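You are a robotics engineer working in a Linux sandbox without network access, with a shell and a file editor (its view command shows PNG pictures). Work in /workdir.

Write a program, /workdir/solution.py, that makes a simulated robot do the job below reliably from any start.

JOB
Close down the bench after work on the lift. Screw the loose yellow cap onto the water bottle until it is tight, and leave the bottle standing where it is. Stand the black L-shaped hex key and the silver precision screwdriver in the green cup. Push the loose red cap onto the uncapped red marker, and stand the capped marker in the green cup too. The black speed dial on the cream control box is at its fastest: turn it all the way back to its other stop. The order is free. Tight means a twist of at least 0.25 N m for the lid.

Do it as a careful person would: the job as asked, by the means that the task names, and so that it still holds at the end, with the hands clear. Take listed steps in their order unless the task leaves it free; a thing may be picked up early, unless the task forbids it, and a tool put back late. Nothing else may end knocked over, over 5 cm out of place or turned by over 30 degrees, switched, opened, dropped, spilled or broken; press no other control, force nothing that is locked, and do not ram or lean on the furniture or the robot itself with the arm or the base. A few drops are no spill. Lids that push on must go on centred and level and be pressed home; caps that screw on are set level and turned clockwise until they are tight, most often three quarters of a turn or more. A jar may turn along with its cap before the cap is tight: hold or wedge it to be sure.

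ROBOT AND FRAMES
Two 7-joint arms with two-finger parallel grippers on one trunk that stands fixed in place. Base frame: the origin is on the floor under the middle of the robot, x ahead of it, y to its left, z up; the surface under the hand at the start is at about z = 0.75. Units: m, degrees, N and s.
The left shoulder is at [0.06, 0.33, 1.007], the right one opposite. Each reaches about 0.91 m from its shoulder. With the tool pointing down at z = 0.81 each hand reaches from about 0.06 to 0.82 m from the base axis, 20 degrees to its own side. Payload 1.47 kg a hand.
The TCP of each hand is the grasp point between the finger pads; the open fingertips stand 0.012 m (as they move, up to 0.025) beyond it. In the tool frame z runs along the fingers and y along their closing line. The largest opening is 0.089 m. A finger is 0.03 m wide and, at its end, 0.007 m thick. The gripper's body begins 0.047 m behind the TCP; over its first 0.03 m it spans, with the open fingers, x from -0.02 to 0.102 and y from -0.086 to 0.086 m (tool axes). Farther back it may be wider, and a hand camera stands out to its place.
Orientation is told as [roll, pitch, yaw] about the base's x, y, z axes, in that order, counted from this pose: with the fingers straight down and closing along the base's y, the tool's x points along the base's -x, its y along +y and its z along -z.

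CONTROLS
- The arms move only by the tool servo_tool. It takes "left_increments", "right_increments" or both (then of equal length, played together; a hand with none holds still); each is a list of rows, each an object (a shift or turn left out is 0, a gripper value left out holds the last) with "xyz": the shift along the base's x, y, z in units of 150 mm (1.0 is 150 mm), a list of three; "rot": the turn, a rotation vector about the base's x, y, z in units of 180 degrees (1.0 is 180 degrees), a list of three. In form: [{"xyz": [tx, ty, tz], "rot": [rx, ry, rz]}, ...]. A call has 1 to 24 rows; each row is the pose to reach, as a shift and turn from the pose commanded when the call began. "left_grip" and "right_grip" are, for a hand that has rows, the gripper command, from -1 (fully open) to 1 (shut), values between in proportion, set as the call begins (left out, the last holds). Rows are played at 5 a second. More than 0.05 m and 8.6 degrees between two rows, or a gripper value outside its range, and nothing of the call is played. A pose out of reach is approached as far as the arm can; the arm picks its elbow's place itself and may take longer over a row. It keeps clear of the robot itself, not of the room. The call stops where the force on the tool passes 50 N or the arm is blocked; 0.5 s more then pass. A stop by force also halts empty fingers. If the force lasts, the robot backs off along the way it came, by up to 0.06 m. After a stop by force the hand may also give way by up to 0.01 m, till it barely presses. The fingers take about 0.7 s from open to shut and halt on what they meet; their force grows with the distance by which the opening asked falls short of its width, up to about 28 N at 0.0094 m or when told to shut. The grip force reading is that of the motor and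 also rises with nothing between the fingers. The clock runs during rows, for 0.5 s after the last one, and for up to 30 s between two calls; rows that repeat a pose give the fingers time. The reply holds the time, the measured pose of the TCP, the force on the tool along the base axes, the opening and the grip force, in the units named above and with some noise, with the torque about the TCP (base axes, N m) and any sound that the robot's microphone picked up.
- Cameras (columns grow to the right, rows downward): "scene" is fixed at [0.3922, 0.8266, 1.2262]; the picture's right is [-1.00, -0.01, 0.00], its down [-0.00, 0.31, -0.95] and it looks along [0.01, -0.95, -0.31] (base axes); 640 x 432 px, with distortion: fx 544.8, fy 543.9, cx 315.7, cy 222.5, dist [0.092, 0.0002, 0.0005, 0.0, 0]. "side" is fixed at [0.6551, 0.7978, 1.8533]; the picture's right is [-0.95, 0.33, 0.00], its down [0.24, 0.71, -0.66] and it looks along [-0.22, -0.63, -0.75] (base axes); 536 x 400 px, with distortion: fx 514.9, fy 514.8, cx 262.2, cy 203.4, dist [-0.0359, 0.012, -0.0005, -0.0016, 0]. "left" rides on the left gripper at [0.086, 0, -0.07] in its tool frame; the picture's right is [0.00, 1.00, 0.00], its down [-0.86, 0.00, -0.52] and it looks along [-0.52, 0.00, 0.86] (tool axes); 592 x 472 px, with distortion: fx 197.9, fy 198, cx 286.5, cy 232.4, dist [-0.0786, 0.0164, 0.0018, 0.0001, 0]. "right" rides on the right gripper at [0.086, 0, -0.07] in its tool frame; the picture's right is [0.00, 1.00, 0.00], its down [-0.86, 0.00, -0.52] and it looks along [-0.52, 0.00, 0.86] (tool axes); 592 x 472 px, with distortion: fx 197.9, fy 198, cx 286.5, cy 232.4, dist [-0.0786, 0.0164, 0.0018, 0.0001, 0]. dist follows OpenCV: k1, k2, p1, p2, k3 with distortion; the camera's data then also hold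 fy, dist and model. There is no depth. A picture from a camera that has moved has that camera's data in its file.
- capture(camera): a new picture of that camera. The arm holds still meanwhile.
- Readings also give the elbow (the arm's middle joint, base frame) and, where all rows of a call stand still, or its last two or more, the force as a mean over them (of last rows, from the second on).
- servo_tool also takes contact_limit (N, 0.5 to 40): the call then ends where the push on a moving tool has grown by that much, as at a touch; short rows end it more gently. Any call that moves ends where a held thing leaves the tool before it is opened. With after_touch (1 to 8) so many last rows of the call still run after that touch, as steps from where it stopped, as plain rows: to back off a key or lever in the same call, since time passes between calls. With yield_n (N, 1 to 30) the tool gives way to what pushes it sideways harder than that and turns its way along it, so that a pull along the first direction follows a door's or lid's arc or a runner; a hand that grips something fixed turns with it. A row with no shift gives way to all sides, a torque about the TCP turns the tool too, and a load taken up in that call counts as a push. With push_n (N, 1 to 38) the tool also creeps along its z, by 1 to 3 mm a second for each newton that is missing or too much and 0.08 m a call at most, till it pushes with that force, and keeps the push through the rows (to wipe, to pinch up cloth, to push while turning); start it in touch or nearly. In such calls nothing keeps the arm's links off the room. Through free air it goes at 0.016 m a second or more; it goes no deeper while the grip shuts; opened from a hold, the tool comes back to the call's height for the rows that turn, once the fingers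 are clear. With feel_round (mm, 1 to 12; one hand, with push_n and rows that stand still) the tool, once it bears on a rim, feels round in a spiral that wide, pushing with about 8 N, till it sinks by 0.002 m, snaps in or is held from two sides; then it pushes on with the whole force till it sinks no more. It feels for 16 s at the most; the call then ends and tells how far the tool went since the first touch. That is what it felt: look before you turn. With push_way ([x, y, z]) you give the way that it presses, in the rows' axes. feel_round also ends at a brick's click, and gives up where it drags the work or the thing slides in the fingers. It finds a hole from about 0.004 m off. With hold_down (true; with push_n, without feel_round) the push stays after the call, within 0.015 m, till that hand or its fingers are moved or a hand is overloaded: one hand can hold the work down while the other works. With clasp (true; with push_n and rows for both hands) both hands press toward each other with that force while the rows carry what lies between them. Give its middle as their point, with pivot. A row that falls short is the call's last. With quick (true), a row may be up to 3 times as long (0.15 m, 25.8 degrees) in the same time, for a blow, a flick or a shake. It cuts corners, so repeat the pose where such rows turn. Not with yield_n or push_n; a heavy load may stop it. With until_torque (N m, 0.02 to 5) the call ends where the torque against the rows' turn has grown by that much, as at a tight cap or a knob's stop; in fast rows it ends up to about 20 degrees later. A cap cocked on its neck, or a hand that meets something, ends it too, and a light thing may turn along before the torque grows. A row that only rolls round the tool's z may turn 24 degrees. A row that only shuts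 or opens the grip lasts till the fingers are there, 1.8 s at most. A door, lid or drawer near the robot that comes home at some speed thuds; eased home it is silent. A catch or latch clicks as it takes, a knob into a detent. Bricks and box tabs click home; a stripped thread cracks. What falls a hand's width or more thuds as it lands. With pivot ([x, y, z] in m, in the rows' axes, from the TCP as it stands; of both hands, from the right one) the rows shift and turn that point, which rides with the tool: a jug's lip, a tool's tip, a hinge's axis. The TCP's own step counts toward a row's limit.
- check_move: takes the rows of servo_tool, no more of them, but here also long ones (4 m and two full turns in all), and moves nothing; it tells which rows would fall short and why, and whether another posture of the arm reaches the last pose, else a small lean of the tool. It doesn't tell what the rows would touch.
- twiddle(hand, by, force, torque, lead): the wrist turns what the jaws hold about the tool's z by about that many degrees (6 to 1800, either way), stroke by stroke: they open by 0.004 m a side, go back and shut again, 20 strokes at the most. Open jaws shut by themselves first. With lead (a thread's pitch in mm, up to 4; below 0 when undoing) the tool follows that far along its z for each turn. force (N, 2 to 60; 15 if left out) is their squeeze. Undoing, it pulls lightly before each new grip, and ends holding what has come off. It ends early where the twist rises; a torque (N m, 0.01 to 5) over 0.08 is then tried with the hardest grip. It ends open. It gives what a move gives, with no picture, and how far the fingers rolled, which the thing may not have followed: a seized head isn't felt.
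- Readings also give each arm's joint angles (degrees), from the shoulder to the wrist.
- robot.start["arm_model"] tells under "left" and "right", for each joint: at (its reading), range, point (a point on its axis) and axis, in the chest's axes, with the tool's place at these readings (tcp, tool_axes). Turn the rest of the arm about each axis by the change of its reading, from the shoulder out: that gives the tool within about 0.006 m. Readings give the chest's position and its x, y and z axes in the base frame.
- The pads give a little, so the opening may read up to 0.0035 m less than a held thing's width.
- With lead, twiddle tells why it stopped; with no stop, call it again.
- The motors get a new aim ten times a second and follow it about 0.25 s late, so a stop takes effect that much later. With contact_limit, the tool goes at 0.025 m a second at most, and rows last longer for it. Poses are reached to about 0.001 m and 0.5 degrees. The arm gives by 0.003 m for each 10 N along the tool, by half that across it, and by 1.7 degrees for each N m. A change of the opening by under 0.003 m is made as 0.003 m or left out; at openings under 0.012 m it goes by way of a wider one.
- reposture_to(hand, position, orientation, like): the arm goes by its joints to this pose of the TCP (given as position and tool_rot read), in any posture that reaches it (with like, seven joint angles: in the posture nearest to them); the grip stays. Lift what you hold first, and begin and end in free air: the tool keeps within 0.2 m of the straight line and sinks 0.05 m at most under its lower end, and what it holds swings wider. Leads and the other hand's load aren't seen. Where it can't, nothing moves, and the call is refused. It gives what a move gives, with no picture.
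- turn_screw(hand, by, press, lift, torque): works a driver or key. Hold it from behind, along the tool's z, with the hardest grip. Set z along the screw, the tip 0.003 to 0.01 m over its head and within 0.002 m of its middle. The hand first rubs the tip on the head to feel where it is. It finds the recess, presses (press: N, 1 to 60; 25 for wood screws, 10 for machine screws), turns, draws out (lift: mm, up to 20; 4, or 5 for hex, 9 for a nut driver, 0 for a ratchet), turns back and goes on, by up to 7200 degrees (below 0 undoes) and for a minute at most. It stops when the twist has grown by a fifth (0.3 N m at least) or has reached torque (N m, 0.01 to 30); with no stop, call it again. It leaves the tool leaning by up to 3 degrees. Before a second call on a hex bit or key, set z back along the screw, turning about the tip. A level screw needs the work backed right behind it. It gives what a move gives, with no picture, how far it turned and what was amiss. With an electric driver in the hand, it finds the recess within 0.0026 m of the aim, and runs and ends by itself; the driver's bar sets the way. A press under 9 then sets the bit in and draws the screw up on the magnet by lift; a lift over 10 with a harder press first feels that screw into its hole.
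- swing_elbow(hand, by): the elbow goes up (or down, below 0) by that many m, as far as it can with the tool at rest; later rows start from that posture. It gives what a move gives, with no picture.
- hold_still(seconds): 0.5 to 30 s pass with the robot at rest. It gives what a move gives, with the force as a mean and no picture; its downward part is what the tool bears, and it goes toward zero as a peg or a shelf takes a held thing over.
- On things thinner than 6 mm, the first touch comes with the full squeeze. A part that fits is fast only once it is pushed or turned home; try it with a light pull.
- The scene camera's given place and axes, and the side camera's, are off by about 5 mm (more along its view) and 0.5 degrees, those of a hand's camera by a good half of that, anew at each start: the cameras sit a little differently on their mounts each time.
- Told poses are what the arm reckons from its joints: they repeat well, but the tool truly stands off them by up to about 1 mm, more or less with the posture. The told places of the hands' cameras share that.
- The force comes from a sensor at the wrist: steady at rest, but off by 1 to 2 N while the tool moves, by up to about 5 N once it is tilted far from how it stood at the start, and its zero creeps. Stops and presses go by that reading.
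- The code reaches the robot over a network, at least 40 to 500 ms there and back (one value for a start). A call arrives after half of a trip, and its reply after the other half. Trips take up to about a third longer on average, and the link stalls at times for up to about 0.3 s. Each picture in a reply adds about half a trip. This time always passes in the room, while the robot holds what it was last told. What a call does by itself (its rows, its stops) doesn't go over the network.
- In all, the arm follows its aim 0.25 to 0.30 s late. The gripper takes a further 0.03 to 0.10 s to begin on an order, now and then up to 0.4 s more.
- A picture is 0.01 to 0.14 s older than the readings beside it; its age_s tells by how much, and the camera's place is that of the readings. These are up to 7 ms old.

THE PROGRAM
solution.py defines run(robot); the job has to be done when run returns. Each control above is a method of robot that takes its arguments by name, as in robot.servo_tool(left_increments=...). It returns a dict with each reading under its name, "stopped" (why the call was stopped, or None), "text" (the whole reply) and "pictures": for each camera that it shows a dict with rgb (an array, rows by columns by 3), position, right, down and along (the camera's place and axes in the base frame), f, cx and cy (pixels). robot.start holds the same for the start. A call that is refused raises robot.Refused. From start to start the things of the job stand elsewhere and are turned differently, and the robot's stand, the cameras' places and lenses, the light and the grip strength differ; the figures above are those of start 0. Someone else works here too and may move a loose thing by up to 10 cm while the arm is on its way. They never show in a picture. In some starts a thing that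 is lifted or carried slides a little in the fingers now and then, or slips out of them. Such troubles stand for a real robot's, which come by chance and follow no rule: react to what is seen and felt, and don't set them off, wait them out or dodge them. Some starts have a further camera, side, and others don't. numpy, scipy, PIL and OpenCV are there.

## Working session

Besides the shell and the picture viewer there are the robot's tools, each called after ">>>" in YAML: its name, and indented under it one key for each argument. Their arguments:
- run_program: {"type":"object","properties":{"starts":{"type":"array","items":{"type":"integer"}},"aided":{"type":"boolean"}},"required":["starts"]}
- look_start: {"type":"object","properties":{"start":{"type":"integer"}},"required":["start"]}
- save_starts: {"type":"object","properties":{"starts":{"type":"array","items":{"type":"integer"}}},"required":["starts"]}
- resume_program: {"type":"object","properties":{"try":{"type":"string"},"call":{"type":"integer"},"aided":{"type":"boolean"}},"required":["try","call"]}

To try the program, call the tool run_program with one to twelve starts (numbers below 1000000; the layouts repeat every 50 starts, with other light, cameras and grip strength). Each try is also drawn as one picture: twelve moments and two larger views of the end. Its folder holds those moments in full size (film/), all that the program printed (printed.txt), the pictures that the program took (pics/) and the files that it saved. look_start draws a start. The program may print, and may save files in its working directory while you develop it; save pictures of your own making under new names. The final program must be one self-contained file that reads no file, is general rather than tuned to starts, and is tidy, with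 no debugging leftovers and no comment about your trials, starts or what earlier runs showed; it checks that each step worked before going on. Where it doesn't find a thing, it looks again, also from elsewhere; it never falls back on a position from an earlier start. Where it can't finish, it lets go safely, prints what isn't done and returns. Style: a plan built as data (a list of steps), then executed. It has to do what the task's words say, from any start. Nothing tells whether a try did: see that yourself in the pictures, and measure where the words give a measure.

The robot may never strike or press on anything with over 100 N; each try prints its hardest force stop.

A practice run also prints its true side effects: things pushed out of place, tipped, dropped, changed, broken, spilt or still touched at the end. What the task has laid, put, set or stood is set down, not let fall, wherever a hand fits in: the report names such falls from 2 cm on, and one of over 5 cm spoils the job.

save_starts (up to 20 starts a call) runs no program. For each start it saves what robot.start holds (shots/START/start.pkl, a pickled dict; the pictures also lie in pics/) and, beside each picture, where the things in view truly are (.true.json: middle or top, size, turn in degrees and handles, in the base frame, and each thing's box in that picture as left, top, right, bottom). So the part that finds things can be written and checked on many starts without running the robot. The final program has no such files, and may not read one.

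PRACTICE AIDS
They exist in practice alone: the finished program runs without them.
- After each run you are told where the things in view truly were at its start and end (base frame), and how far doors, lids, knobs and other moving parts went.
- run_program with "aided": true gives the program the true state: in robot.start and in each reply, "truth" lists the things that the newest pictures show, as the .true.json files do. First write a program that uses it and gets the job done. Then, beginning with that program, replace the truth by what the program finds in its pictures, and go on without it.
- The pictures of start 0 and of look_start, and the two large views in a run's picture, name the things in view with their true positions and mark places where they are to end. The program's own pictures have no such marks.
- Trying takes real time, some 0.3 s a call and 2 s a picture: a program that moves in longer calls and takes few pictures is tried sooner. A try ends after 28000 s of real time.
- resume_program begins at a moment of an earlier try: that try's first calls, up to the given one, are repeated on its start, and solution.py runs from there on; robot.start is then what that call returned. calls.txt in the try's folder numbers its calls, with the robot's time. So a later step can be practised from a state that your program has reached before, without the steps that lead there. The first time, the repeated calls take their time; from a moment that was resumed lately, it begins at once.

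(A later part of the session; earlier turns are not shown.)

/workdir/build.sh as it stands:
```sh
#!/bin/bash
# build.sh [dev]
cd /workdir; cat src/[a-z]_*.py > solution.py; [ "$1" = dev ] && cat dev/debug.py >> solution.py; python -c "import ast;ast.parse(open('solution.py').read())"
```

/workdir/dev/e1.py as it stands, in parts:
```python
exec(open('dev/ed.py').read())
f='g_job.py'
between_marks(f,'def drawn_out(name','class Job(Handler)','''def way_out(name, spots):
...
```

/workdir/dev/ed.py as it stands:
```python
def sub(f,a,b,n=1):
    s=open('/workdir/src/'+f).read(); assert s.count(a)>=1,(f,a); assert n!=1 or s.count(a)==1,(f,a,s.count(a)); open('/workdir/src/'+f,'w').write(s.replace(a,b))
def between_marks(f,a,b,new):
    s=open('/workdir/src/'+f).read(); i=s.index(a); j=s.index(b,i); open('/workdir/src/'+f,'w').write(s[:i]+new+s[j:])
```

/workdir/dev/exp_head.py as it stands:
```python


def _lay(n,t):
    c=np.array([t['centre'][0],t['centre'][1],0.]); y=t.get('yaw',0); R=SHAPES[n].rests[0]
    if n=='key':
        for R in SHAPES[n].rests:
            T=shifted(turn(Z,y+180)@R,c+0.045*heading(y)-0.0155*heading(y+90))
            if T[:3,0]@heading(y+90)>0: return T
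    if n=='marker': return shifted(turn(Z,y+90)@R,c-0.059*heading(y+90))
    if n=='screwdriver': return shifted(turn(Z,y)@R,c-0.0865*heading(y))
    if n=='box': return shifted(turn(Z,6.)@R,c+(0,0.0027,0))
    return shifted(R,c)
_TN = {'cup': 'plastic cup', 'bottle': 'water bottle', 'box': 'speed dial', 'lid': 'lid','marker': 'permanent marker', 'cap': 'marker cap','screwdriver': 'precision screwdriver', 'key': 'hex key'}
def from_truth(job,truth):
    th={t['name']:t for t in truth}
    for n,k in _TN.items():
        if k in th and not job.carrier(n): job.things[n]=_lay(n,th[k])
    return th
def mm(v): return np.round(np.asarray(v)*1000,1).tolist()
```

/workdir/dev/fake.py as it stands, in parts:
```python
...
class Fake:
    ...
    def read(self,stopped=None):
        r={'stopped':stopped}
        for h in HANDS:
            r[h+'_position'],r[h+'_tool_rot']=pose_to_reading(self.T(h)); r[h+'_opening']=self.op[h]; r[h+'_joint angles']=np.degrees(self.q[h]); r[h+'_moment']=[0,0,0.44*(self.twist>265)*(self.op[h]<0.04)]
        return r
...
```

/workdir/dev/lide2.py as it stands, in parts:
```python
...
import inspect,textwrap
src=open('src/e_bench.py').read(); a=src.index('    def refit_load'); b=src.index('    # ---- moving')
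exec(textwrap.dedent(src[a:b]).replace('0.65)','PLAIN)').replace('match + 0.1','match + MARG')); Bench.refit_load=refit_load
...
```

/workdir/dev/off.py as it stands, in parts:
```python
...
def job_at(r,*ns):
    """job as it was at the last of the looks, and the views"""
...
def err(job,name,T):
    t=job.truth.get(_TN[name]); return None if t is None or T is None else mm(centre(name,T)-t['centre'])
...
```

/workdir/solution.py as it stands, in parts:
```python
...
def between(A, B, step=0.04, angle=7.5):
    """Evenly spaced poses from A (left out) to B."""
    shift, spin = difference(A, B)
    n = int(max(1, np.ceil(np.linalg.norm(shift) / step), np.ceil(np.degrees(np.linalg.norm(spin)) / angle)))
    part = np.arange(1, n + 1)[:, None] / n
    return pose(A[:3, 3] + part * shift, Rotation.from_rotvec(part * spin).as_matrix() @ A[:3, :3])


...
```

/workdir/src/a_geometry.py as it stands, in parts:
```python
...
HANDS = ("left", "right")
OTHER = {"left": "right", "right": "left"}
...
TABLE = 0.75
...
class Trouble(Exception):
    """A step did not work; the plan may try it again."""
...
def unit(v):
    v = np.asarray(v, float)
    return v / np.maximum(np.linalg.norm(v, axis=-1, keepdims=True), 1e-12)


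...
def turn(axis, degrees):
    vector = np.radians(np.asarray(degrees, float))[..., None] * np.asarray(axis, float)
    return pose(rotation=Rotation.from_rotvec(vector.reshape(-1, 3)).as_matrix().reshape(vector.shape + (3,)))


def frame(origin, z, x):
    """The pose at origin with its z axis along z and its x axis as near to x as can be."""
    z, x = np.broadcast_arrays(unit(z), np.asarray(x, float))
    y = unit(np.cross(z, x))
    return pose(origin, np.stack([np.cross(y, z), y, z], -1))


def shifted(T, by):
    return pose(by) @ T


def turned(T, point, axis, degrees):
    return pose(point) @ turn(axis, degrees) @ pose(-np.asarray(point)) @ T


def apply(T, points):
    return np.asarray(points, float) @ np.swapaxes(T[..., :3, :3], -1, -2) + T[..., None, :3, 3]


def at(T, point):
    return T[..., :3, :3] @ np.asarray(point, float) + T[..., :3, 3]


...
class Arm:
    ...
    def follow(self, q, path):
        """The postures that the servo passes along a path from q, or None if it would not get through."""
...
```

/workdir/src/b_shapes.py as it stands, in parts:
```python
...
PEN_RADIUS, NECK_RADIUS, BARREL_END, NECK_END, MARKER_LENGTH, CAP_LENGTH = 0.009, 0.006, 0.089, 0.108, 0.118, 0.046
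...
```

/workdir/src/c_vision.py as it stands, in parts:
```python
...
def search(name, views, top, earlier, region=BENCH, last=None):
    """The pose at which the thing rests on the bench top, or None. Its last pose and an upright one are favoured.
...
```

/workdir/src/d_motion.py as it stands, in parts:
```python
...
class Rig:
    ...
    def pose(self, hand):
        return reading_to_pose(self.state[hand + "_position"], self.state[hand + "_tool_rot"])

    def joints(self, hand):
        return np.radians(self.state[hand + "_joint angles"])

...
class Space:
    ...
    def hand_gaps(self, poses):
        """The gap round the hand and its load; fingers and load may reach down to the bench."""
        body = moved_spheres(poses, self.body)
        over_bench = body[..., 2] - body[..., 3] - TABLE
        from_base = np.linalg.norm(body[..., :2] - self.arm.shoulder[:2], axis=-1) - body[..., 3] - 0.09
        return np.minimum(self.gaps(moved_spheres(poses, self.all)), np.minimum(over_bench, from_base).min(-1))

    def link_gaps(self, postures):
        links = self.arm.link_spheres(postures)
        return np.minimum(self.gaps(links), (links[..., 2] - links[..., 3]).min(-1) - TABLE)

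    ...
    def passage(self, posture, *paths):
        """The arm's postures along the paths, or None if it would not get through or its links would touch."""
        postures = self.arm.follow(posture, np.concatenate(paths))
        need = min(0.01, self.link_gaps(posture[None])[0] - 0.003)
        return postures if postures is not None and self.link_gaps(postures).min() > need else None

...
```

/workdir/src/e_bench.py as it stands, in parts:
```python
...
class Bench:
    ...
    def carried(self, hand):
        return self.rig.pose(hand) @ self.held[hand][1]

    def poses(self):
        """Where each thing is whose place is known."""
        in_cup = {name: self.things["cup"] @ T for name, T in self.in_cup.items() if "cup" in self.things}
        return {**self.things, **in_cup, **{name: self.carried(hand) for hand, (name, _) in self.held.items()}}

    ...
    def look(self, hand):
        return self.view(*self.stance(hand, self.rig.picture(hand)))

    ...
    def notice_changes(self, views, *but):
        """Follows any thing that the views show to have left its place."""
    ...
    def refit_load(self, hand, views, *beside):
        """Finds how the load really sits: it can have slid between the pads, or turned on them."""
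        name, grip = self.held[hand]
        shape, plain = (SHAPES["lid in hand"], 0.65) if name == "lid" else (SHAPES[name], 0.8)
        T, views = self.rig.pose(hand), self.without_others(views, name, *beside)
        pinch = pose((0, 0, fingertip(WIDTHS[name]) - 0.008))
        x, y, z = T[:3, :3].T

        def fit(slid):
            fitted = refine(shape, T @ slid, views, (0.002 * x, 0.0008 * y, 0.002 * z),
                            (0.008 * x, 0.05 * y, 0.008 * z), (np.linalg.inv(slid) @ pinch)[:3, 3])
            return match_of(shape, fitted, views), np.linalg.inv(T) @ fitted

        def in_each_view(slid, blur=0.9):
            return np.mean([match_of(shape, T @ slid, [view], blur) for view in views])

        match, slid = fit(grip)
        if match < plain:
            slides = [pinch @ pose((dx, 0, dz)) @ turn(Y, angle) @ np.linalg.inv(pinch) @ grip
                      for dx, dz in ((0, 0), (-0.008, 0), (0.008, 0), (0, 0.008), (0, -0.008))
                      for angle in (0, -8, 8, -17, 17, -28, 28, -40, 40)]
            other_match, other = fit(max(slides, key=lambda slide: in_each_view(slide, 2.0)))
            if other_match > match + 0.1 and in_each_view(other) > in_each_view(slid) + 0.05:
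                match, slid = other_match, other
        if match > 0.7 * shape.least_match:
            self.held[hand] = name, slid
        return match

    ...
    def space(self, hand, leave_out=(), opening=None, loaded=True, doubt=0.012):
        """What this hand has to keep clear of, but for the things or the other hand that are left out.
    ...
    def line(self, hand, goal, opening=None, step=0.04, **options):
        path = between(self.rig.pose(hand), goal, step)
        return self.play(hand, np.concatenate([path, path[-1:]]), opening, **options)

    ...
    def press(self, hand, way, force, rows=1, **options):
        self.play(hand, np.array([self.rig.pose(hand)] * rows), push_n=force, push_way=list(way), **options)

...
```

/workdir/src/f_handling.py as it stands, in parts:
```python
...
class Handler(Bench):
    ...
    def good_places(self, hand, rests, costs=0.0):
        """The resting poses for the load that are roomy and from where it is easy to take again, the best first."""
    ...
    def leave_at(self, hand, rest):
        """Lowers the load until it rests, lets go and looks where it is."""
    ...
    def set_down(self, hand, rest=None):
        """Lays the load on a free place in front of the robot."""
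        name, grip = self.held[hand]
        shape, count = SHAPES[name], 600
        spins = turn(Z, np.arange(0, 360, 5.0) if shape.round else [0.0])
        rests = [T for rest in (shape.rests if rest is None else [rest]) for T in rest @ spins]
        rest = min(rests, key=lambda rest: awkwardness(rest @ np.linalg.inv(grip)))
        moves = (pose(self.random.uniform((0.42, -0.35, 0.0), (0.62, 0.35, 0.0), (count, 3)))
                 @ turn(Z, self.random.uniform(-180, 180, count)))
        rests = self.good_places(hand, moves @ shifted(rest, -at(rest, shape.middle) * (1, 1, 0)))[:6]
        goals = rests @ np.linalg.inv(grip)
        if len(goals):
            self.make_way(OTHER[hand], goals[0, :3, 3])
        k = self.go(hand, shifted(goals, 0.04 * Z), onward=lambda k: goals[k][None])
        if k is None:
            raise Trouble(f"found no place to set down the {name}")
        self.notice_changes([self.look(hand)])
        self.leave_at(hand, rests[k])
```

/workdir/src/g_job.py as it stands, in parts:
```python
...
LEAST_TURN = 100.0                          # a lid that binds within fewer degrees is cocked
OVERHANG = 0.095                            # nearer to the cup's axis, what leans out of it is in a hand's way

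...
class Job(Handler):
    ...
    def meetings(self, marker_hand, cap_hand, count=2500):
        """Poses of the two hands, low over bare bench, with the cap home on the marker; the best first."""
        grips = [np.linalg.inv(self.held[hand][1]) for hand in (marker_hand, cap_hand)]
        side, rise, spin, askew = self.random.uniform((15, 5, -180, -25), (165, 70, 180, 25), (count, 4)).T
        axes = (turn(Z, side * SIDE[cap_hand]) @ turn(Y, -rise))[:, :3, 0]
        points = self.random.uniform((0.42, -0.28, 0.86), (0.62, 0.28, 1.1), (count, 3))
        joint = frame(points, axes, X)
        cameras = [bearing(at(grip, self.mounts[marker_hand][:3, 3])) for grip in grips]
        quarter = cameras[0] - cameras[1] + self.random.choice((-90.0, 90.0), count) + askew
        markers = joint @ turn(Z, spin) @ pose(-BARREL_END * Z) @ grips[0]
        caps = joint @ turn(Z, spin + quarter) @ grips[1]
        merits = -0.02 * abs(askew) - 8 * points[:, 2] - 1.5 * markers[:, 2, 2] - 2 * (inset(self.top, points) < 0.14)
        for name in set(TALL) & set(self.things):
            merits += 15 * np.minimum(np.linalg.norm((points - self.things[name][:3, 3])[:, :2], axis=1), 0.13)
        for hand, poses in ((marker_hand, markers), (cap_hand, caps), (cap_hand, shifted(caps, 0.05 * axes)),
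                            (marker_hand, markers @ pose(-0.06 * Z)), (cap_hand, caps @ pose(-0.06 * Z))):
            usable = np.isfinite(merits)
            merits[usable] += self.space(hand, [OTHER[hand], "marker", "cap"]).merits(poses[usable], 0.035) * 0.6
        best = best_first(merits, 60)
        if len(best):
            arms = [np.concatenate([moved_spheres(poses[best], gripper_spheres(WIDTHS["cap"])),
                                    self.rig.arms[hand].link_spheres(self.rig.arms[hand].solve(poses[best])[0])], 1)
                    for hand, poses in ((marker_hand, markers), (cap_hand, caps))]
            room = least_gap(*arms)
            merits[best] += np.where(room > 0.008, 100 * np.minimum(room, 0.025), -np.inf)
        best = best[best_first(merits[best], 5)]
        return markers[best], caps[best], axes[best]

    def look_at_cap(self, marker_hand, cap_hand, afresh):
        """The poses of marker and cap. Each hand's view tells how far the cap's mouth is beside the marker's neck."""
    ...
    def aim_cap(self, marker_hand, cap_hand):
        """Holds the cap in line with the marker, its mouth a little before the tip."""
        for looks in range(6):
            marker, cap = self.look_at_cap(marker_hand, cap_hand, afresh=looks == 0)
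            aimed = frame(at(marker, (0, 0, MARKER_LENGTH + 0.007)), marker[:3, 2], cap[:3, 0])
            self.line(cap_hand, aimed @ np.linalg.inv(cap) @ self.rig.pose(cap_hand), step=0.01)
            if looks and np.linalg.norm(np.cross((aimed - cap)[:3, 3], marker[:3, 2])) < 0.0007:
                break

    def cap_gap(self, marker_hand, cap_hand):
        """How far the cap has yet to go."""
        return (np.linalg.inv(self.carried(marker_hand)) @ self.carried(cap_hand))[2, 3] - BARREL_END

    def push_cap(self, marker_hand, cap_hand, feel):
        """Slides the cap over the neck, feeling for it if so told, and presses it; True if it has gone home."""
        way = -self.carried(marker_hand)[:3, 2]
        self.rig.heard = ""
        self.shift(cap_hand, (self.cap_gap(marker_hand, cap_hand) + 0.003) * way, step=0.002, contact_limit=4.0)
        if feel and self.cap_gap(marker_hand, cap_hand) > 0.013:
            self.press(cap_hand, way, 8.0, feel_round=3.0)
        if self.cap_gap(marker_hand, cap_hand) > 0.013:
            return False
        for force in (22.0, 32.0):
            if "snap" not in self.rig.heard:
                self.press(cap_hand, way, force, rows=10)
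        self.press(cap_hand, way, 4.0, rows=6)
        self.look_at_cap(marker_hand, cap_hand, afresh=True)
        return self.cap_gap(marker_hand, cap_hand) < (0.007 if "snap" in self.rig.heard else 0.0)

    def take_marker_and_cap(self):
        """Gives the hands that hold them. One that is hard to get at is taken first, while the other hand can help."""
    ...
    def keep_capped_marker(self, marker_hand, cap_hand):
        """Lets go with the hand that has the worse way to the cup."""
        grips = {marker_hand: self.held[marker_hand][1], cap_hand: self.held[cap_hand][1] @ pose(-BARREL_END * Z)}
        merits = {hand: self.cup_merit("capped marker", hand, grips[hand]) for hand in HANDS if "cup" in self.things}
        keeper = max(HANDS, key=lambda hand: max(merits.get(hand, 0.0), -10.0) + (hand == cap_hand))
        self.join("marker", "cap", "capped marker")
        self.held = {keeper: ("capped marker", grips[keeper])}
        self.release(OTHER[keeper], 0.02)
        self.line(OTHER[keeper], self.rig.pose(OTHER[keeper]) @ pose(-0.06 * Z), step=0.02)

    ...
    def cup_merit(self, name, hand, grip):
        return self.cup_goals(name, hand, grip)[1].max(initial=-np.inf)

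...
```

View /workdir/dev/m.png

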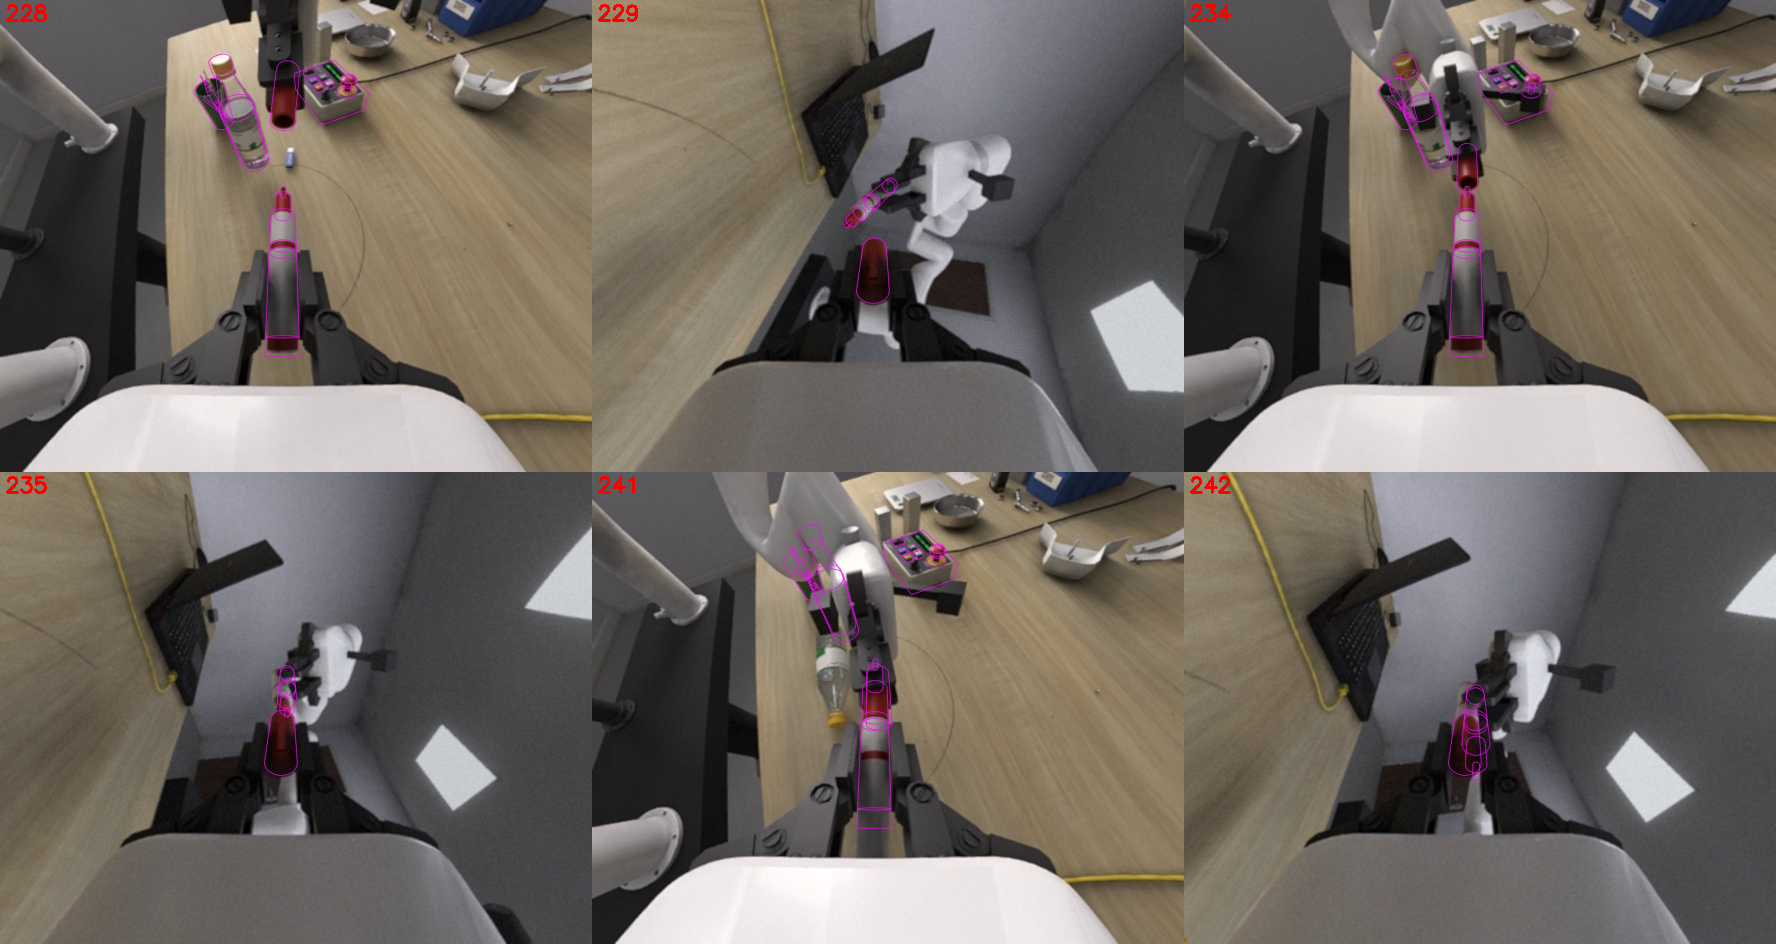

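```bash
cd /workdir && cat > dev/pushes.py <<'E'
import re,glob,numpy as np
rows=[]
for f in sorted(glob.glob('runs/03[4-9]*/log.txt')+glob.glob('runs/04*/log.txt')):
    L=open(f).read().split('\n')
    for k,l in enumerate(L):
        if "'push_n': 22" in l:
            pre={n:[m for m in (re.search(r'load %s match (\S+).*grip \[(.*?)\] \[(.*?)\]'%n,x) for x in L[:k]) if m][-1] for n in('marker','cap')}
            post={n:([m for m in (re.search(r'load %s match (\S+).*grip \[(.*?)\] \[(.*?)\]'%n,x) for x in L[k:k+7]) if m]+[None])[0] for n in('marker','cap')}
            v=lambda s:np.array([float(x) for x in s.split(',')])
            F=lambda x:np.linalg.norm(v(re.search(r' F \[(.*?)\]',x)[1]))
            s='22:%.0f%s'%(F(l),'S'*('snap' in l))
            if "'push_n': 32" in L[k+1]: s+=' 32:%.0f%s'%(F(L[k+1]),'S'*('snap' in L[k+1]))
            sl=[('%.0f'%np.linalg.norm(v(pre[n][2])-v(post[n][2])) if post[n] else '-') for n in('marker','cap')]
            first=[x for x in L[:k] if 'cap in marker frame' in x][0]
            a,b=re.findall(r'\[(.*?)\]',first)
            rows.append((f[5:-8],s,sl,np.hypot(*v(a)[:2]),np.degrees(np.arccos(min(1,v(b)[2])))))
print(len(rows),'snap at 22:',sum('S' in r[1].split()[0] for r in rows))
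for r in rows:
    if '32' in r[1] or r[3]>10 or r[4]>8 or max(float(x) if x!='-' else 99 for x in r[2])>4: print(r[0],r[1],'slid',*r[2],'first off %.0f mm %.0f deg'%r[3:])
E
python dev/pushes.py
```

```text
77 snap at 22: 75
036_start105 22:21S slid 1 0 first off 14 mm 6 deg
038_start112 22:21S slid 1 8 first off 4 mm 4 deg
038_start128 22:17S slid 1 1 first off 2 mm 11 deg
045_start164 22:20 32:28S slid 5 3 first off 4 mm 6 deg
046_start129 22:20S slid 3 1 first off 14 mm 10 deg
046_start133 22:21S slid 2 8 first off 6 mm 4 deg
047_start153 22:19S slid 3 2 first off 6 mm 9 deg
047_start160 22:19 32:24S slid 0 - first off 43 mm 25 deg
```

```bash
cd /workdir && sed -n '/^class Space/,$p' src/d_motion.py
```

```text
class Space:
    """What one arm has to keep clear of, with its fingers at some opening and maybe a load between them."""

    def __init__(self, arm, obstacles, opening, load=None):
        self.arm, self.tree = arm, cKDTree(obstacles, balanced_tree=False)
        self.hand = gripper_spheres(opening)
        self.body = self.hand[self.hand[:, 3] > 0.01]
        self.all = self.hand if load is None else np.concatenate([self.hand, load])

    def gaps(self, spheres):
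        distance = self.tree.query(spheres[..., :3], distance_upper_bound=0.12)[0]
        return np.minimum(distance - spheres[..., 3], 0.04).min(-1)

    def hand_gaps(self, poses):
        """The gap round the hand and its load; fingers and load may reach down to the bench."""
        body = moved_spheres(poses, self.body)
        over_bench = body[..., 2] - body[..., 3] - TABLE
        from_base = np.linalg.norm(body[..., :2] - self.arm.shoulder[:2], axis=-1) - body[..., 3] - 0.09
        return np.minimum(self.gaps(moved_spheres(poses, self.all)), np.minimum(over_bench, from_base).min(-1))

    def link_gaps(self, postures):
        links = self.arm.link_spheres(postures)
        return np.minimum(self.gaps(links), (links[..., 2] - links[..., 3]).min(-1) - TABLE)

    def lowest(self, poses):
        spheres = moved_spheres(poses, self.all)
        return (spheres[..., 2] - spheres[..., 3]).min(-1)

    def merits(self, poses, need=0.004):
        """How roomy and comfortable each pose is for the arm; minus infinity where it can't be used."""
        merits, gaps = np.full(len(poses), -np.inf), self.hand_gaps(poses)
        free = np.flatnonzero(gaps > need)
        if len(free):
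            postures, comfort = self.arm.solve(poses[free])
            usable = (comfort > 0) & (self.link_gaps(postures) > 0.015)
            merits[free[usable]] = (120 * np.minimum(gaps[free], 0.014) + 3 * np.minimum(comfort, 0.35))[usable]
        return merits

    def is_free(self, path, need):
        fine = [between(A, B, 0.012, 4.0) for A, B in zip(path, path[1:])]
        return self.hand_gaps(np.concatenate([path, *fine])).min() >= need

    def passage(self, posture, *paths):
        """The arm's postures along the paths, or None if it would not get through or its links would touch."""
        postures = self.arm.follow(posture, np.concatenate(paths))
        need = min(0.01, self.link_gaps(posture[None])[0] - 0.003)
        return postures if postures is not None and self.link_gaps(postures).min() > need else None

    def joint_path(self, start, end):
        """Rows that take the arm evenly by its joints from one posture to another."""
        poses = self.arm.forward(np.linspace(start, end, 300))[0]
        shift, spin = difference(poses[:-1], poses[1:])
        length = np.cumsum(np.maximum(np.linalg.norm(shift, axis=1) / 0.04, np.linalg.norm(spin, axis=1) / 0.125))
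        marks = np.linspace(0, length[-1], 2 + int(length[-1]))[1:]
        return poses[1 + np.minimum(np.searchsorted(length, marks), len(length) - 1)]

    def route(self, start, posture, goal, onward, most_drift):
        """Rows up, across and down to the goal, from where the arm can go onward; None if there are none.

        The servo lets the elbow drift round on the way; it may end that far (radians) from its top.
        """
        def raised(T, level, pull):
            rise = max(0.0, level - self.lowest(T))
            return shifted(T, rise * Z + min(pull, rise) * unit((self.arm.shoulder - T[:3, 3]) * (1, 1, 0)))

        ends = self.hand_gaps(np.array([start, goal]))
        needs, floor = np.minimum(ends - 0.002, 0.004), min(self.lowest(start), self.lowest(goal)) - 0.01
        across = 0.02 if len(self.all) == len(self.hand) else 0.03
        for level, pull in [(0.0, 0.0), *itertools.product((0.82, 0.9, 1.0, 1.06, 1.14), (0.0, 0.1))]:
            up, over = raised(start, level, pull), raised(goal, level, pull)
            rise, fall = between(start, up), between(over, goal)
            if not (self.is_free(np.array([start, up]), needs[0]) and self.is_free(np.array([over, goal]), needs[1])):
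                continue
            risen, (wanted, comfort) = self.arm.follow(posture, rise), self.arm.solve(over[None])
            if risen is None or comfort[0] < -0.1:
                continue
            short = np.linalg.norm(difference(up, over)[0]) < 0.04
            need = min(across, self.hand_gaps(np.array([up, over])).min() - 0.002) if short else across
            for middle in (between(up, over), self.joint_path(risen[-1], wanted[0])):
                if self.lowest(middle).min() < floor or not self.is_free(np.array([up, *middle]), max(need, 0.002)):
                    continue
                path = np.array([*rise, up, *middle, over, *fall, goal])
                postures = self.passage(posture, path, onward)
                arrived = None if postures is None else postures[len(path) - 1]
                if arrived is not None and self.arm.comfort(arrived) > -0.03 and abs(arrived[2]) < most_drift:
                    return path
        return None

    def way_aloft(self, T, posture):
        """Rows from T to where the arm may swing freely, and its posture there; None if there are none."""
        need, inward = min(self.hand_gaps(T) - 0.002, 0.004), (self.arm.shoulder - T[:3, 3]) * (1, 1, 0)
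        height = ALOFT + max(0.0, np.linalg.norm(self.all[len(self.hand):, :3], axis=1).max(initial=0.0) - 0.11)
        upright = Rotation.align_vectors([-Z], [T[:3, 2]])[0].as_rotvec()
        for first, pull, part in itertools.product((0.08, 0.2, 0.02), (0.0, 0.5, 1.0), (0.0, 0.5, 1.0)):
            low = shifted(T, first * Z)
            place = low[:3, 3] + pull * (inward - 0.4 * unit(inward)) + max(0.0, height - low[2, 3]) * Z
            high = pose(place, Rotation.from_rotvec(part * upright).as_matrix() @ T[:3, :3])
            path = np.array([T, *between(T, low), *between(low, high)])
            if self.is_free(path, need) and self.is_free(between(low, high)[-2:], 0.035):
                postures = self.passage(posture, path)
                if postures is not None:
                    return path, postures[-1]
        return None

    def detour(self, start, posture, goal, onward):
        """Rows aloft, a posture to swing into there, and rows from it down to the goal; None if there are none."""
        wanted, comfort = self.arm.solve(goal[None])
        if comfort[0] > -0.03 and self.passage(wanted[0], goal[None], onward) is not None:
            down = self.way_aloft(goal, wanted[0])
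            up = down and self.way_aloft(start, posture)
            if up:
                return up[0], down[1], down[0][::-1]
        return None


def best_first(merits, count):
    order = np.argsort(-merits)[:count]
    return order[np.isfinite(merits[order])]


def straddle(point, camera_side, lean, roll, opening, gap):
    """Tool poses with the fingers astride a level bar through the point, their lowest corner at the height gap.

    The bar runs toward camera_side; the fingers lean along it and roll round it.
    """
    camera_side, lean, roll = np.broadcast_arrays(camera_side, lean, roll)
    upright = turn(Z, camera_side) @ turn(X, roll)
    T = upright @ tool((0, 0, 0), 0.0, lean)
    anchor = np.stack([-0.015 * np.clip(lean / 15, -1, 1), 0 * lean, 0 * lean + fingertip(opening)], -1)
    T = shifted(T, point - (T[..., :3, :3] @ anchor[..., None])[..., 0])
    lowest = apply(T, finger_corners(opening))[..., 2].min(-1)
    return shifted(T, upright[..., :3, 2] * ((gap - lowest) / upright[..., 2, 2])[..., None])
```

```bash
cd /workdir && cat > dev/t11.py <<'E'
exec(open('dev/off.py').read())
import re
for d in sorted(glob.glob('runs/03[4-9]*')+glob.glob('runs/04*')):
    try: L=open(d+'/log.txt').read().split('\n')
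    except OSError: continue
    ks=[k for k,l in enumerate(L) if re.search(r'push_cap (left|right)',l)]
    if not ks: continue
    mh,ch=L[ks[0]].split()[-2:]
    n=int([l for l in L[:ks[0]] if 'cap in marker frame' in l][-1].split()[0])
    job,_=job_at(d[5:],n)
    way=-job.carried(mh)[:3,2]; path=shifted(job.rig.pose(ch),np.arange(0,0.08,0.018)[:,None]*way)
    sp=job.space(ch,[mh,'marker']); post=sp.arm.follow(job.rig.joints(ch),path)
    hh=job.space(ch,['marker'],loaded=False).hand_gaps(path[2])
    h,l=sp.hand_gaps(path),(sp.link_gaps(post) if post is not None else np.array([-1]))
    if h.min()<0.03 or l.min()<0.025 or hh<0.01: print(d[5:],'hand',mm(h),'links',mm(l),'to other hand %.0f'%(hh*1000))
E
python dev/t11.py
```

```text
035_start102 hand [40.0, 40.0, 40.0, 40.0, 40.0] links [23.5, 35.0, 40.0, 40.0, 40.0] to other hand 40
037_start116 hand [40.0, 40.0, 34.0, 29.0, 26.0] links [40.0, 40.0, 40.0, 40.0, 40.0] to other hand 34
037_start117 hand [29.8, 25.1, 23.2, 21.3, 22.3] links [40.0, 40.0, 40.0, 40.0, 40.0] to other hand 23
037_start119 hand [40.0, 40.0, 40.0, 40.0, 23.8] links [40.0, 40.0, 40.0, 40.0, 40.0] to other hand 40
038_start111 hand [40.0, 40.0, 40.0, 40.0, 40.0] links [22.6, 23.4, 22.6, 23.1, 27.7] to other hand 40
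038_start121 hand [16.6, 18.8, 17.6, 20.9, 19.3] links [40.0, 40.0, 40.0, 40.0, 40.0] to other hand 18
038_start122 hand [40.0, 40.0, 40.0, 40.0, 40.0] links [40.0, 31.5, 25.3, 23.2, 25.2] to other hand 40
038_start123 hand [40.0, 40.0, 32.9, 21.5, 13.2] links [40.0, 40.0, 40.0, 40.0, 40.0] to other hand 33
038_start125 hand [35.6, 32.3, 32.5, 36.5, 40.0] links [8.1, 12.8, 21.4, 32.6, 28.6] to other hand 33
038_start127 hand [21.8, 27.2, 28.3, 28.4, 28.6] links [40.0, 40.0, 40.0, 40.0, 40.0] to other hand 28
040_start31 hand [38.7, 40.0, 40.0, 40.0, 40.0] links [40.0, 40.0, 37.3, 23.0, 10.0] to other hand 21
045_start164 hand [40.0, 37.4, 27.4, 20.4, 17.6] links [40.0, 40.0, 40.0, 40.0, 40.0] to other hand 27
046_start129 hand [27.6, 40.0, 40.0, 40.0, 40.0] links [31.3, 40.0, 40.0, 40.0, 40.0] to other hand 40
046_start137 hand [40.0, 40.0, 40.0, 40.0, 40.0] links [40.0, 40.0, 34.5, 17.8, 1.2] to other hand 40
047_start152 hand [40.0, 40.0, 30.7, 21.0, 15.1] links [40.0, 40.0, 40.0, 40.0, 40.0] to other hand 31
047_start160 hand [3.9, 0.8, -4.2, -5.0, -1.1] links [-11.4, -26.7, -37.4, -36.8, -32.2] to other hand -4
```

```bash
cd /workdir && cat > /tmp/e.py <<'E'
exec(open('dev/ed.py').read())
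sub('g_job.py','''        for hand, poses in ((marker_hand, markers), (cap_hand, caps), (cap_hand, shifted(caps, 0.05 * axes)),
                            (marker_hand, markers @ pose(-0.06 * Z)), (cap_hand, caps @ pose(-0.06 * Z))):
            usable = np.isfinite(merits)
            merits[usable] += self.space(hand, [OTHER[hand], "marker", "cap"]).merits(poses[usable], 0.035) * 0.6
''','''        for hand, poses in ((marker_hand, markers), (marker_hand, markers @ pose(-0.06 * Z)), (cap_hand, caps),
                            (cap_hand, caps @ pose(-0.06 * Z)), (cap_hand, shifted(caps, 0.05 * axes)),
                            (cap_hand, shifted(caps, -GIVE * axes))):
            usable = np.isfinite(merits)
            merits[usable] += self.space(hand, [OTHER[hand], "marker", "cap"]).merits(poses[usable], 0.035) * 0.5
''')
sub('g_job.py','''OVERHANG = 0.095 ''','''GIVE = 0.035                                # by which arms and grips may yield while the cap is pressed home
OVERHANG = 0.095 ''')
sub('g_job.py','''        """Holds the cap in line with the marker, its mouth a little before the tip."""
        for looks in range(6):
            marker, cap = self.look_at_cap(marker_hand, cap_hand, afresh=looks == 0)
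            aimed = frame(at(marker, (0, 0, MARKER_LENGTH + 0.007)), marker[:3, 2], cap[:3, 0])
            self.line(cap_hand, aimed @ np.linalg.inv(cap) @ self.rig.pose(cap_hand), step=0.01)
''','''        """Holds the cap in line with the marker, its mouth a little before the tip, with a clear way home from there."""
        before, space = MARKER_LENGTH + 0.007, self.space(cap_hand, [marker_hand, "marker"])
        for looks in range(6):
            marker, cap = self.look_at_cap(marker_hand, cap_hand, afresh=looks == 0)
            aimed = frame(at(marker, (0, 0, before)), marker[:3, 2], cap[:3, 0])
            goal = aimed @ np.linalg.inv(cap) @ self.rig.pose(cap_hand)
            path = shifted(goal, np.linspace(0.0, BARREL_END - before - GIVE, 5)[:, None] * marker[:3, 2])
            if (space.hand_gaps(path).min() < 0.008 or space.passage(self.rig.joints(cap_hand), path) is None
                    or self.space(cap_hand, ["marker"], loaded=False).hand_gaps(path[2]) < 0.0):
                raise Trouble("as they now sit in the fingers, cap and marker can't meet here")
            self.line(cap_hand, goal, step=0.01)
''')
sub('g_job.py','''        self.press(cap_hand, way, 4.0, rows=6)
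        self.look_at_cap(marker_hand, cap_hand, afresh=True)
        return self.cap_gap(marker_hand, cap_hand) < (0.007 if "snap" in self.rig.heard else 0.0)
''','''        self.press(cap_hand, way, 4.0, rows=6)
        if "snap" not in self.rig.heard:
            self.look_at_cap(marker_hand, cap_hand, afresh=True)
        return "snap" in self.rig.heard or self.cap_gap(marker_hand, cap_hand) < 0.0
''')
sub('g_job.py','''        """Lets go with the hand that has the worse way to the cup."""
        grips = {marker_hand: self.held[marker_hand][1], cap_hand: self.held[cap_hand][1] @ pose(-BARREL_END * Z)}
        merits = {hand: self.cup_merit("capped marker", hand, grips[hand]) for hand in HANDS if "cup" in self.things}
        keeper = max(HANDS, key=lambda hand: max(merits.get(hand, 0.0), -10.0) + (hand == cap_hand))
''','''        """Lets go with the hand whose grip is in doubt, else with the one that has the worse way to the cup."""
        views = [self.look(marker_hand), self.look(cap_hand)]
        seen = {hand: self.refit_load(hand, views) > 0.35 for hand in (marker_hand, cap_hand)}
        grips = {marker_hand: self.held[marker_hand][1], cap_hand: self.held[cap_hand][1] @ pose(-BARREL_END * Z)}
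        merits = {hand: self.cup_merit("capped marker", hand, grips[hand]) for hand in HANDS if "cup" in self.things}
        keeper = max(HANDS, key=lambda hand: (seen[hand], max(merits.get(hand, 0.0), -10.0) + (hand == cap_hand)))
''')
sub('e_bench.py','''                      for angle in (0, -8, 8, -17, 17, -28, 28, -40, 40)]
''','''                      for angle in (0, -8, 8, -17, 17, -28, 28, -40, 40)]
            slides += [grip @ pose(-back * Z) for back in (0.015, 0.022, 0.029, 0.036) if name == "marker"]
''')
sub('f_handling.py','''        """Lays the load on a free place in front of the robot."""
''','''        """Lays the load on a free place in front of the robot; one end first if the hand can't get low enough."""
''')
sub('f_handling.py','''        rests = self.good_places(hand, moves @ shifted(rest, -at(rest, shape.middle) * (1, 1, 0)))[:6]
        goals = rests @ np.linalg.inv(grip)
''','''        rest = shifted(rest, -at(rest, shape.middle) * (1, 1, 0))
        hinge = unit(np.cross(Z, (rest @ np.linalg.inv(grip))[:3, 2]) + 1e-9)
        for tilt in (0.0, 8.0, 16.0, 25.0):
            tilted = turn(hinge, tilt) @ rest
            tilted = shifted(tilted, (at(rest, shape.middle) - at(tilted, shape.middle)))
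            tilted = shifted(tilted, (apply(rest, shape.outline) - apply(tilted, shape.outline).min(0))[:, 2].min() * Z)
            rests = self.good_places(hand, moves @ tilted)[:6]
            if len(rests):
                break
        goals = rests @ np.linalg.inv(grip)
''')
E
python /tmp/e.py; grep -n "def turn\b\|def turn(\|def turned\|def shifted" -A6 src/a_geometry.py | head -40; grep -n "heard" src/d_motion.py
```

```text
49:def turn(axis, degrees):
50-    vector = np.radians(np.asarray(degrees, float))[..., None] * np.asarray(axis, float)
51-    return pose(rotation=Rotation.from_rotvec(vector.reshape(-1, 3)).as_matrix().reshape(vector.shape + (3,)))
52-
53-
54-def frame(origin, z, x):
55-    """The pose at origin with its z axis along z and its x axis as near to x as can be."""
--
61:def shifted(T, by):
62-    return pose(by) @ T
63-
64-
65:def turned(T, point, axis, degrees):
66-    return pose(point) @ turn(axis, degrees) @ pose(-np.asarray(point)) @ T
67-
68-
69-def apply(T, points):
70-    return np.asarray(points, float) @ np.swapaxes(T[..., :3, :3], -1, -2) + T[..., None, :3, 3]
71-
13:        self.robot, self.state, self.heard = robot, dict(robot.start), ""
22:        self.heard += str(reply.get("heard", ""))
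```

```bash
cd /workdir && cat > /tmp/e.py <<'E'
exec(open('dev/ed.py').read())
sub('f_handling.py','''            tilted = turn(hinge, tilt) @ rest
            tilted = shifted(tilted, (at(rest, shape.middle) - at(tilted, shape.middle)))
            tilted = shifted(tilted, (apply(rest, shape.outline) - apply(tilted, shape.outline).min(0))[:, 2].min() * Z)
            rests = self.good_places(hand, moves @ tilted)[:6]
''','''            T = turned(rest, at(rest, shape.middle), hinge, tilt)
            rests = self.good_places(hand, moves @ shifted(T, (TABLE - apply(T, shape.outline)[:, 2].min()) * Z))[:6]
''')
sub('f_handling.py','''        self.notice_changes([self.look(hand)])
        self.leave_at(hand, rests[k])
''','''        self.notice_changes([self.look(hand)])
        self.leave_at(hand, rests[k])
        if tilt:
            self.things.pop(name, None)
''')
E
python /tmp/e.py; cat > dev/t12.py <<'E'
exec(open('dev/off.py').read())
r='047_start160'
job,views=job_at(r,241,242)
for h in ('right','left'):
    n=job.held[h][0]; print(n,err(job,n,job.carried(h)),end=' '); print('%.2f'%job.refit_load(h,views),err(job,n,job.carried(h)))
print('gap',job.cap_gap('right','left'))
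job,views=job_at(r,231,232)
m,c,a=job.meetings('right','left'); print('meetings',len(m),m[:,:3,3].round(2).tolist())
job,views=job_at(r,264); gp=job.good_places
def g(h,rests,*a):
    o=gp(h,rests,*a); print('places',len(o),'tilt %.0f'%np.degrees(np.arcsin(abs(rests[0,2,2]))),'tool z',(rests[0]@np.linalg.inv(job.held[h][1]))[2,2].round(2)); return o
job.good_places=g; job.make_way=lambda *a:None; job.go=lambda *a,**k:None
try: job.set_down('right')
except Trouble as e: print(e)
E
python dev/t12.py
```

```text
marker [7.1, 24.7, 3.7] 0.68 [0.8, 0.9, 6.3]
cap [0.2, -1.6, 0.8] 0.84 [-0.9, -0.4, 0.4]
gap -0.0008599709989235704
meetings 5 [[0.59, -0.18, 0.94], [0.6, 0.07, 0.99], [0.44, -0.17, 0.99], [0.64, 0.05, 0.94], [0.44, -0.13, 1.06]]
places 0 tilt 0 tool z -0.45
places 30 tilt 8 tool z -0.57
found no place to set down the marker
```

```bash
cd /workdir && cat > /tmp/e.py <<'E'
exec(open('dev/ed.py').read())
between_marks('g_job.py','    def aim_cap(self','    def cap_gap(self','''    def can_push(self, hand, start, stroke):
        """Whether the cap's hand and arm keep clear on the stroke home, on past it, and as they draw back after it."""
        home = shifted(start, stroke)
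        path = np.array([*between(start, shifted(home, GIVE * unit(stroke)), 0.018), home @ pose(-0.06 * Z)])
        space = self.space(hand, [OTHER[hand], "marker"])
        return (space.hand_gaps(np.array([start, *path])).min() > 0.008
                and space.passage(self.rig.joints(hand), start[None], path) is not None
                and self.space(hand, ["marker"], loaded=False).hand_gaps(home) > 0.0)

    def aim_cap(self, marker_hand, cap_hand):
        """Holds the cap in line with the marker, its mouth a little before the tip."""
        for looks in range(6):
            marker, cap = self.look_at_cap(marker_hand, cap_hand, afresh=looks == 0)
            aimed = frame(at(marker, (0, 0, MARKER_LENGTH + 0.007)), marker[:3, 2], cap[:3, 0])
            goal = aimed @ np.linalg.inv(cap) @ self.rig.pose(cap_hand)
            if not self.can_push(cap_hand, goal, at(marker, (0, 0, BARREL_END)) - aimed[:3, 3]):
                raise Trouble("as they now sit in the fingers, cap and marker can't meet here")
            self.line(cap_hand, goal, step=0.01)
            if looks and np.linalg.norm(np.cross((aimed - cap)[:3, 3], marker[:3, 2])) < 0.0007:
                break

''')
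E
cat dev/ed.py; python /tmp/e.py; grep -n "def cap_gap" -B3 -A3 src/g_job.py; cat > dev/t13.py <<'E'
exec(open('dev/off.py').read())
import re
k=0
for d in sorted(glob.glob('runs/03[4-9]*')+glob.glob('runs/04*')):
    try: L=open(d+'/log.txt').read().split('\n')
    except OSError: continue
    ks=[k for k,l in enumerate(L) if re.search(r'push_cap (left|right)',l)]
    if not ks: continue
    mh,ch=L[ks[0]].split()[-2:]
    n=int([l for l in L[:ks[0]] if 'cap in marker frame' in l][-1].split()[0])
    job,_=job_at(d[5:],n); k+=1
    if not job.can_push(ch,job.rig.pose(ch),-0.036*job.carried(mh)[:3,2]): print(d,'refused')
print(k)
E
python dev/t13.py; ./build.sh dev; awk 'length>120' solution.py | head -3 | cut -c1-80
```

```text
def sub(f,a,b,n=1):
    s=open('/workdir/src/'+f).read(); assert s.count(a)>=1,(f,a); assert n!=1 or s.count(a)==1,(f,a,s.count(a)); open('/workdir/src/'+f,'w').write(s.replace(a,b))
def between_marks(f,a,b,new):
    s=open('/workdir/src/'+f).read(); i=s.index(a); j=s.index(b,i); open('/workdir/src/'+f,'w').write(s[:i]+new+s[j:])
384-            if looks and np.linalg.norm(np.cross((aimed - cap)[:3, 3], marker[:3, 2])) < 0.0007:
385-                break
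386-
387:    def cap_gap(self, marker_hand, cap_hand):
388-        """How far the cap has yet to go."""
389-        return (np.linalg.inv(self.carried(marker_hand)) @ self.carried(cap_hand))[2, 3] - BARREL_END
390-
runs/046_start129 refused
runs/046_start137 refused
runs/047_start160 refused
77
_TN = {'cup': 'plastic cup', 'bottle': 'water bottle', 'closed bottle': 'water b
            s += ' dyaw %.1f' % ((bearing(T[:3, 2]) - t['yaw'] - {'key': 180, 's
                    h = cv2.convexHull(np.round(np.clip(view.project(piece) * 2 
```

```bash
cd /workdir; ls; ls dev; wc -l src/*.py solution.py; cat build.sh
```

```text
build.sh
dev
pics
runs
shots
solution.py
src
start0
L
N
S
base0.py
c_vision_old.py
cal.py
cal2.py
cal3.py
cal4.py
capwhy.py
carve.py
carve2.py
carve3.py
carved.pkl
cupcases.pkl
cupe.py
cupn.py
cupnotice.npy
cupnotice.py
cupshow.py
cuptrack.py
cupv.py
cupx.py
debug.py
e1.py
e2.py
e3.py
ed.py
ev.py
exp_head.py
f1.txt
f2.txt
fake.py
final_candidate_1.py
kin.py
knocks.py
l0.txt
l1.txt
lide.py
lide2.py
loads.pkl
loads.py
m.png
m2.png
mkloads.py
mont.py
off.py
pushes.py
rect.py
rig0.py
sdfits.pkl
sdlib.py
sdset.pkl
sdset.py
sheet.png
sheet.py
slips.py
surv.py
surv2.py
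t1.py
t10.py
t11.py
t12.py
t13.py
t2.py
t3.py
t4.py
t5.py
t6.py
t7.py
t8.py
t9.py
t9k.txt
t9k2.txt
t9m.txt
t9m2.txt
t9s.txt
t9s2.txt
tab.py
top.py
v1.py
v2.py
v3.py
v4.py
why.py
   234 src/a_geometry.py
   114 src/b_shapes.py
   543 src/c_vision.py
   233 src/d_motion.py
   340 src/e_bench.py
   282 src/f_handling.py
   685 src/g_job.py
  2547 solution.py
  4978 total
#!/bin/bash
# build.sh [dev]
cd /workdir; cat src/[a-z]_*.py > solution.py; [ "$1" = dev ] && cat dev/debug.py >> solution.py; python -c "import ast;ast.parse(open('solution.py').read())"
```

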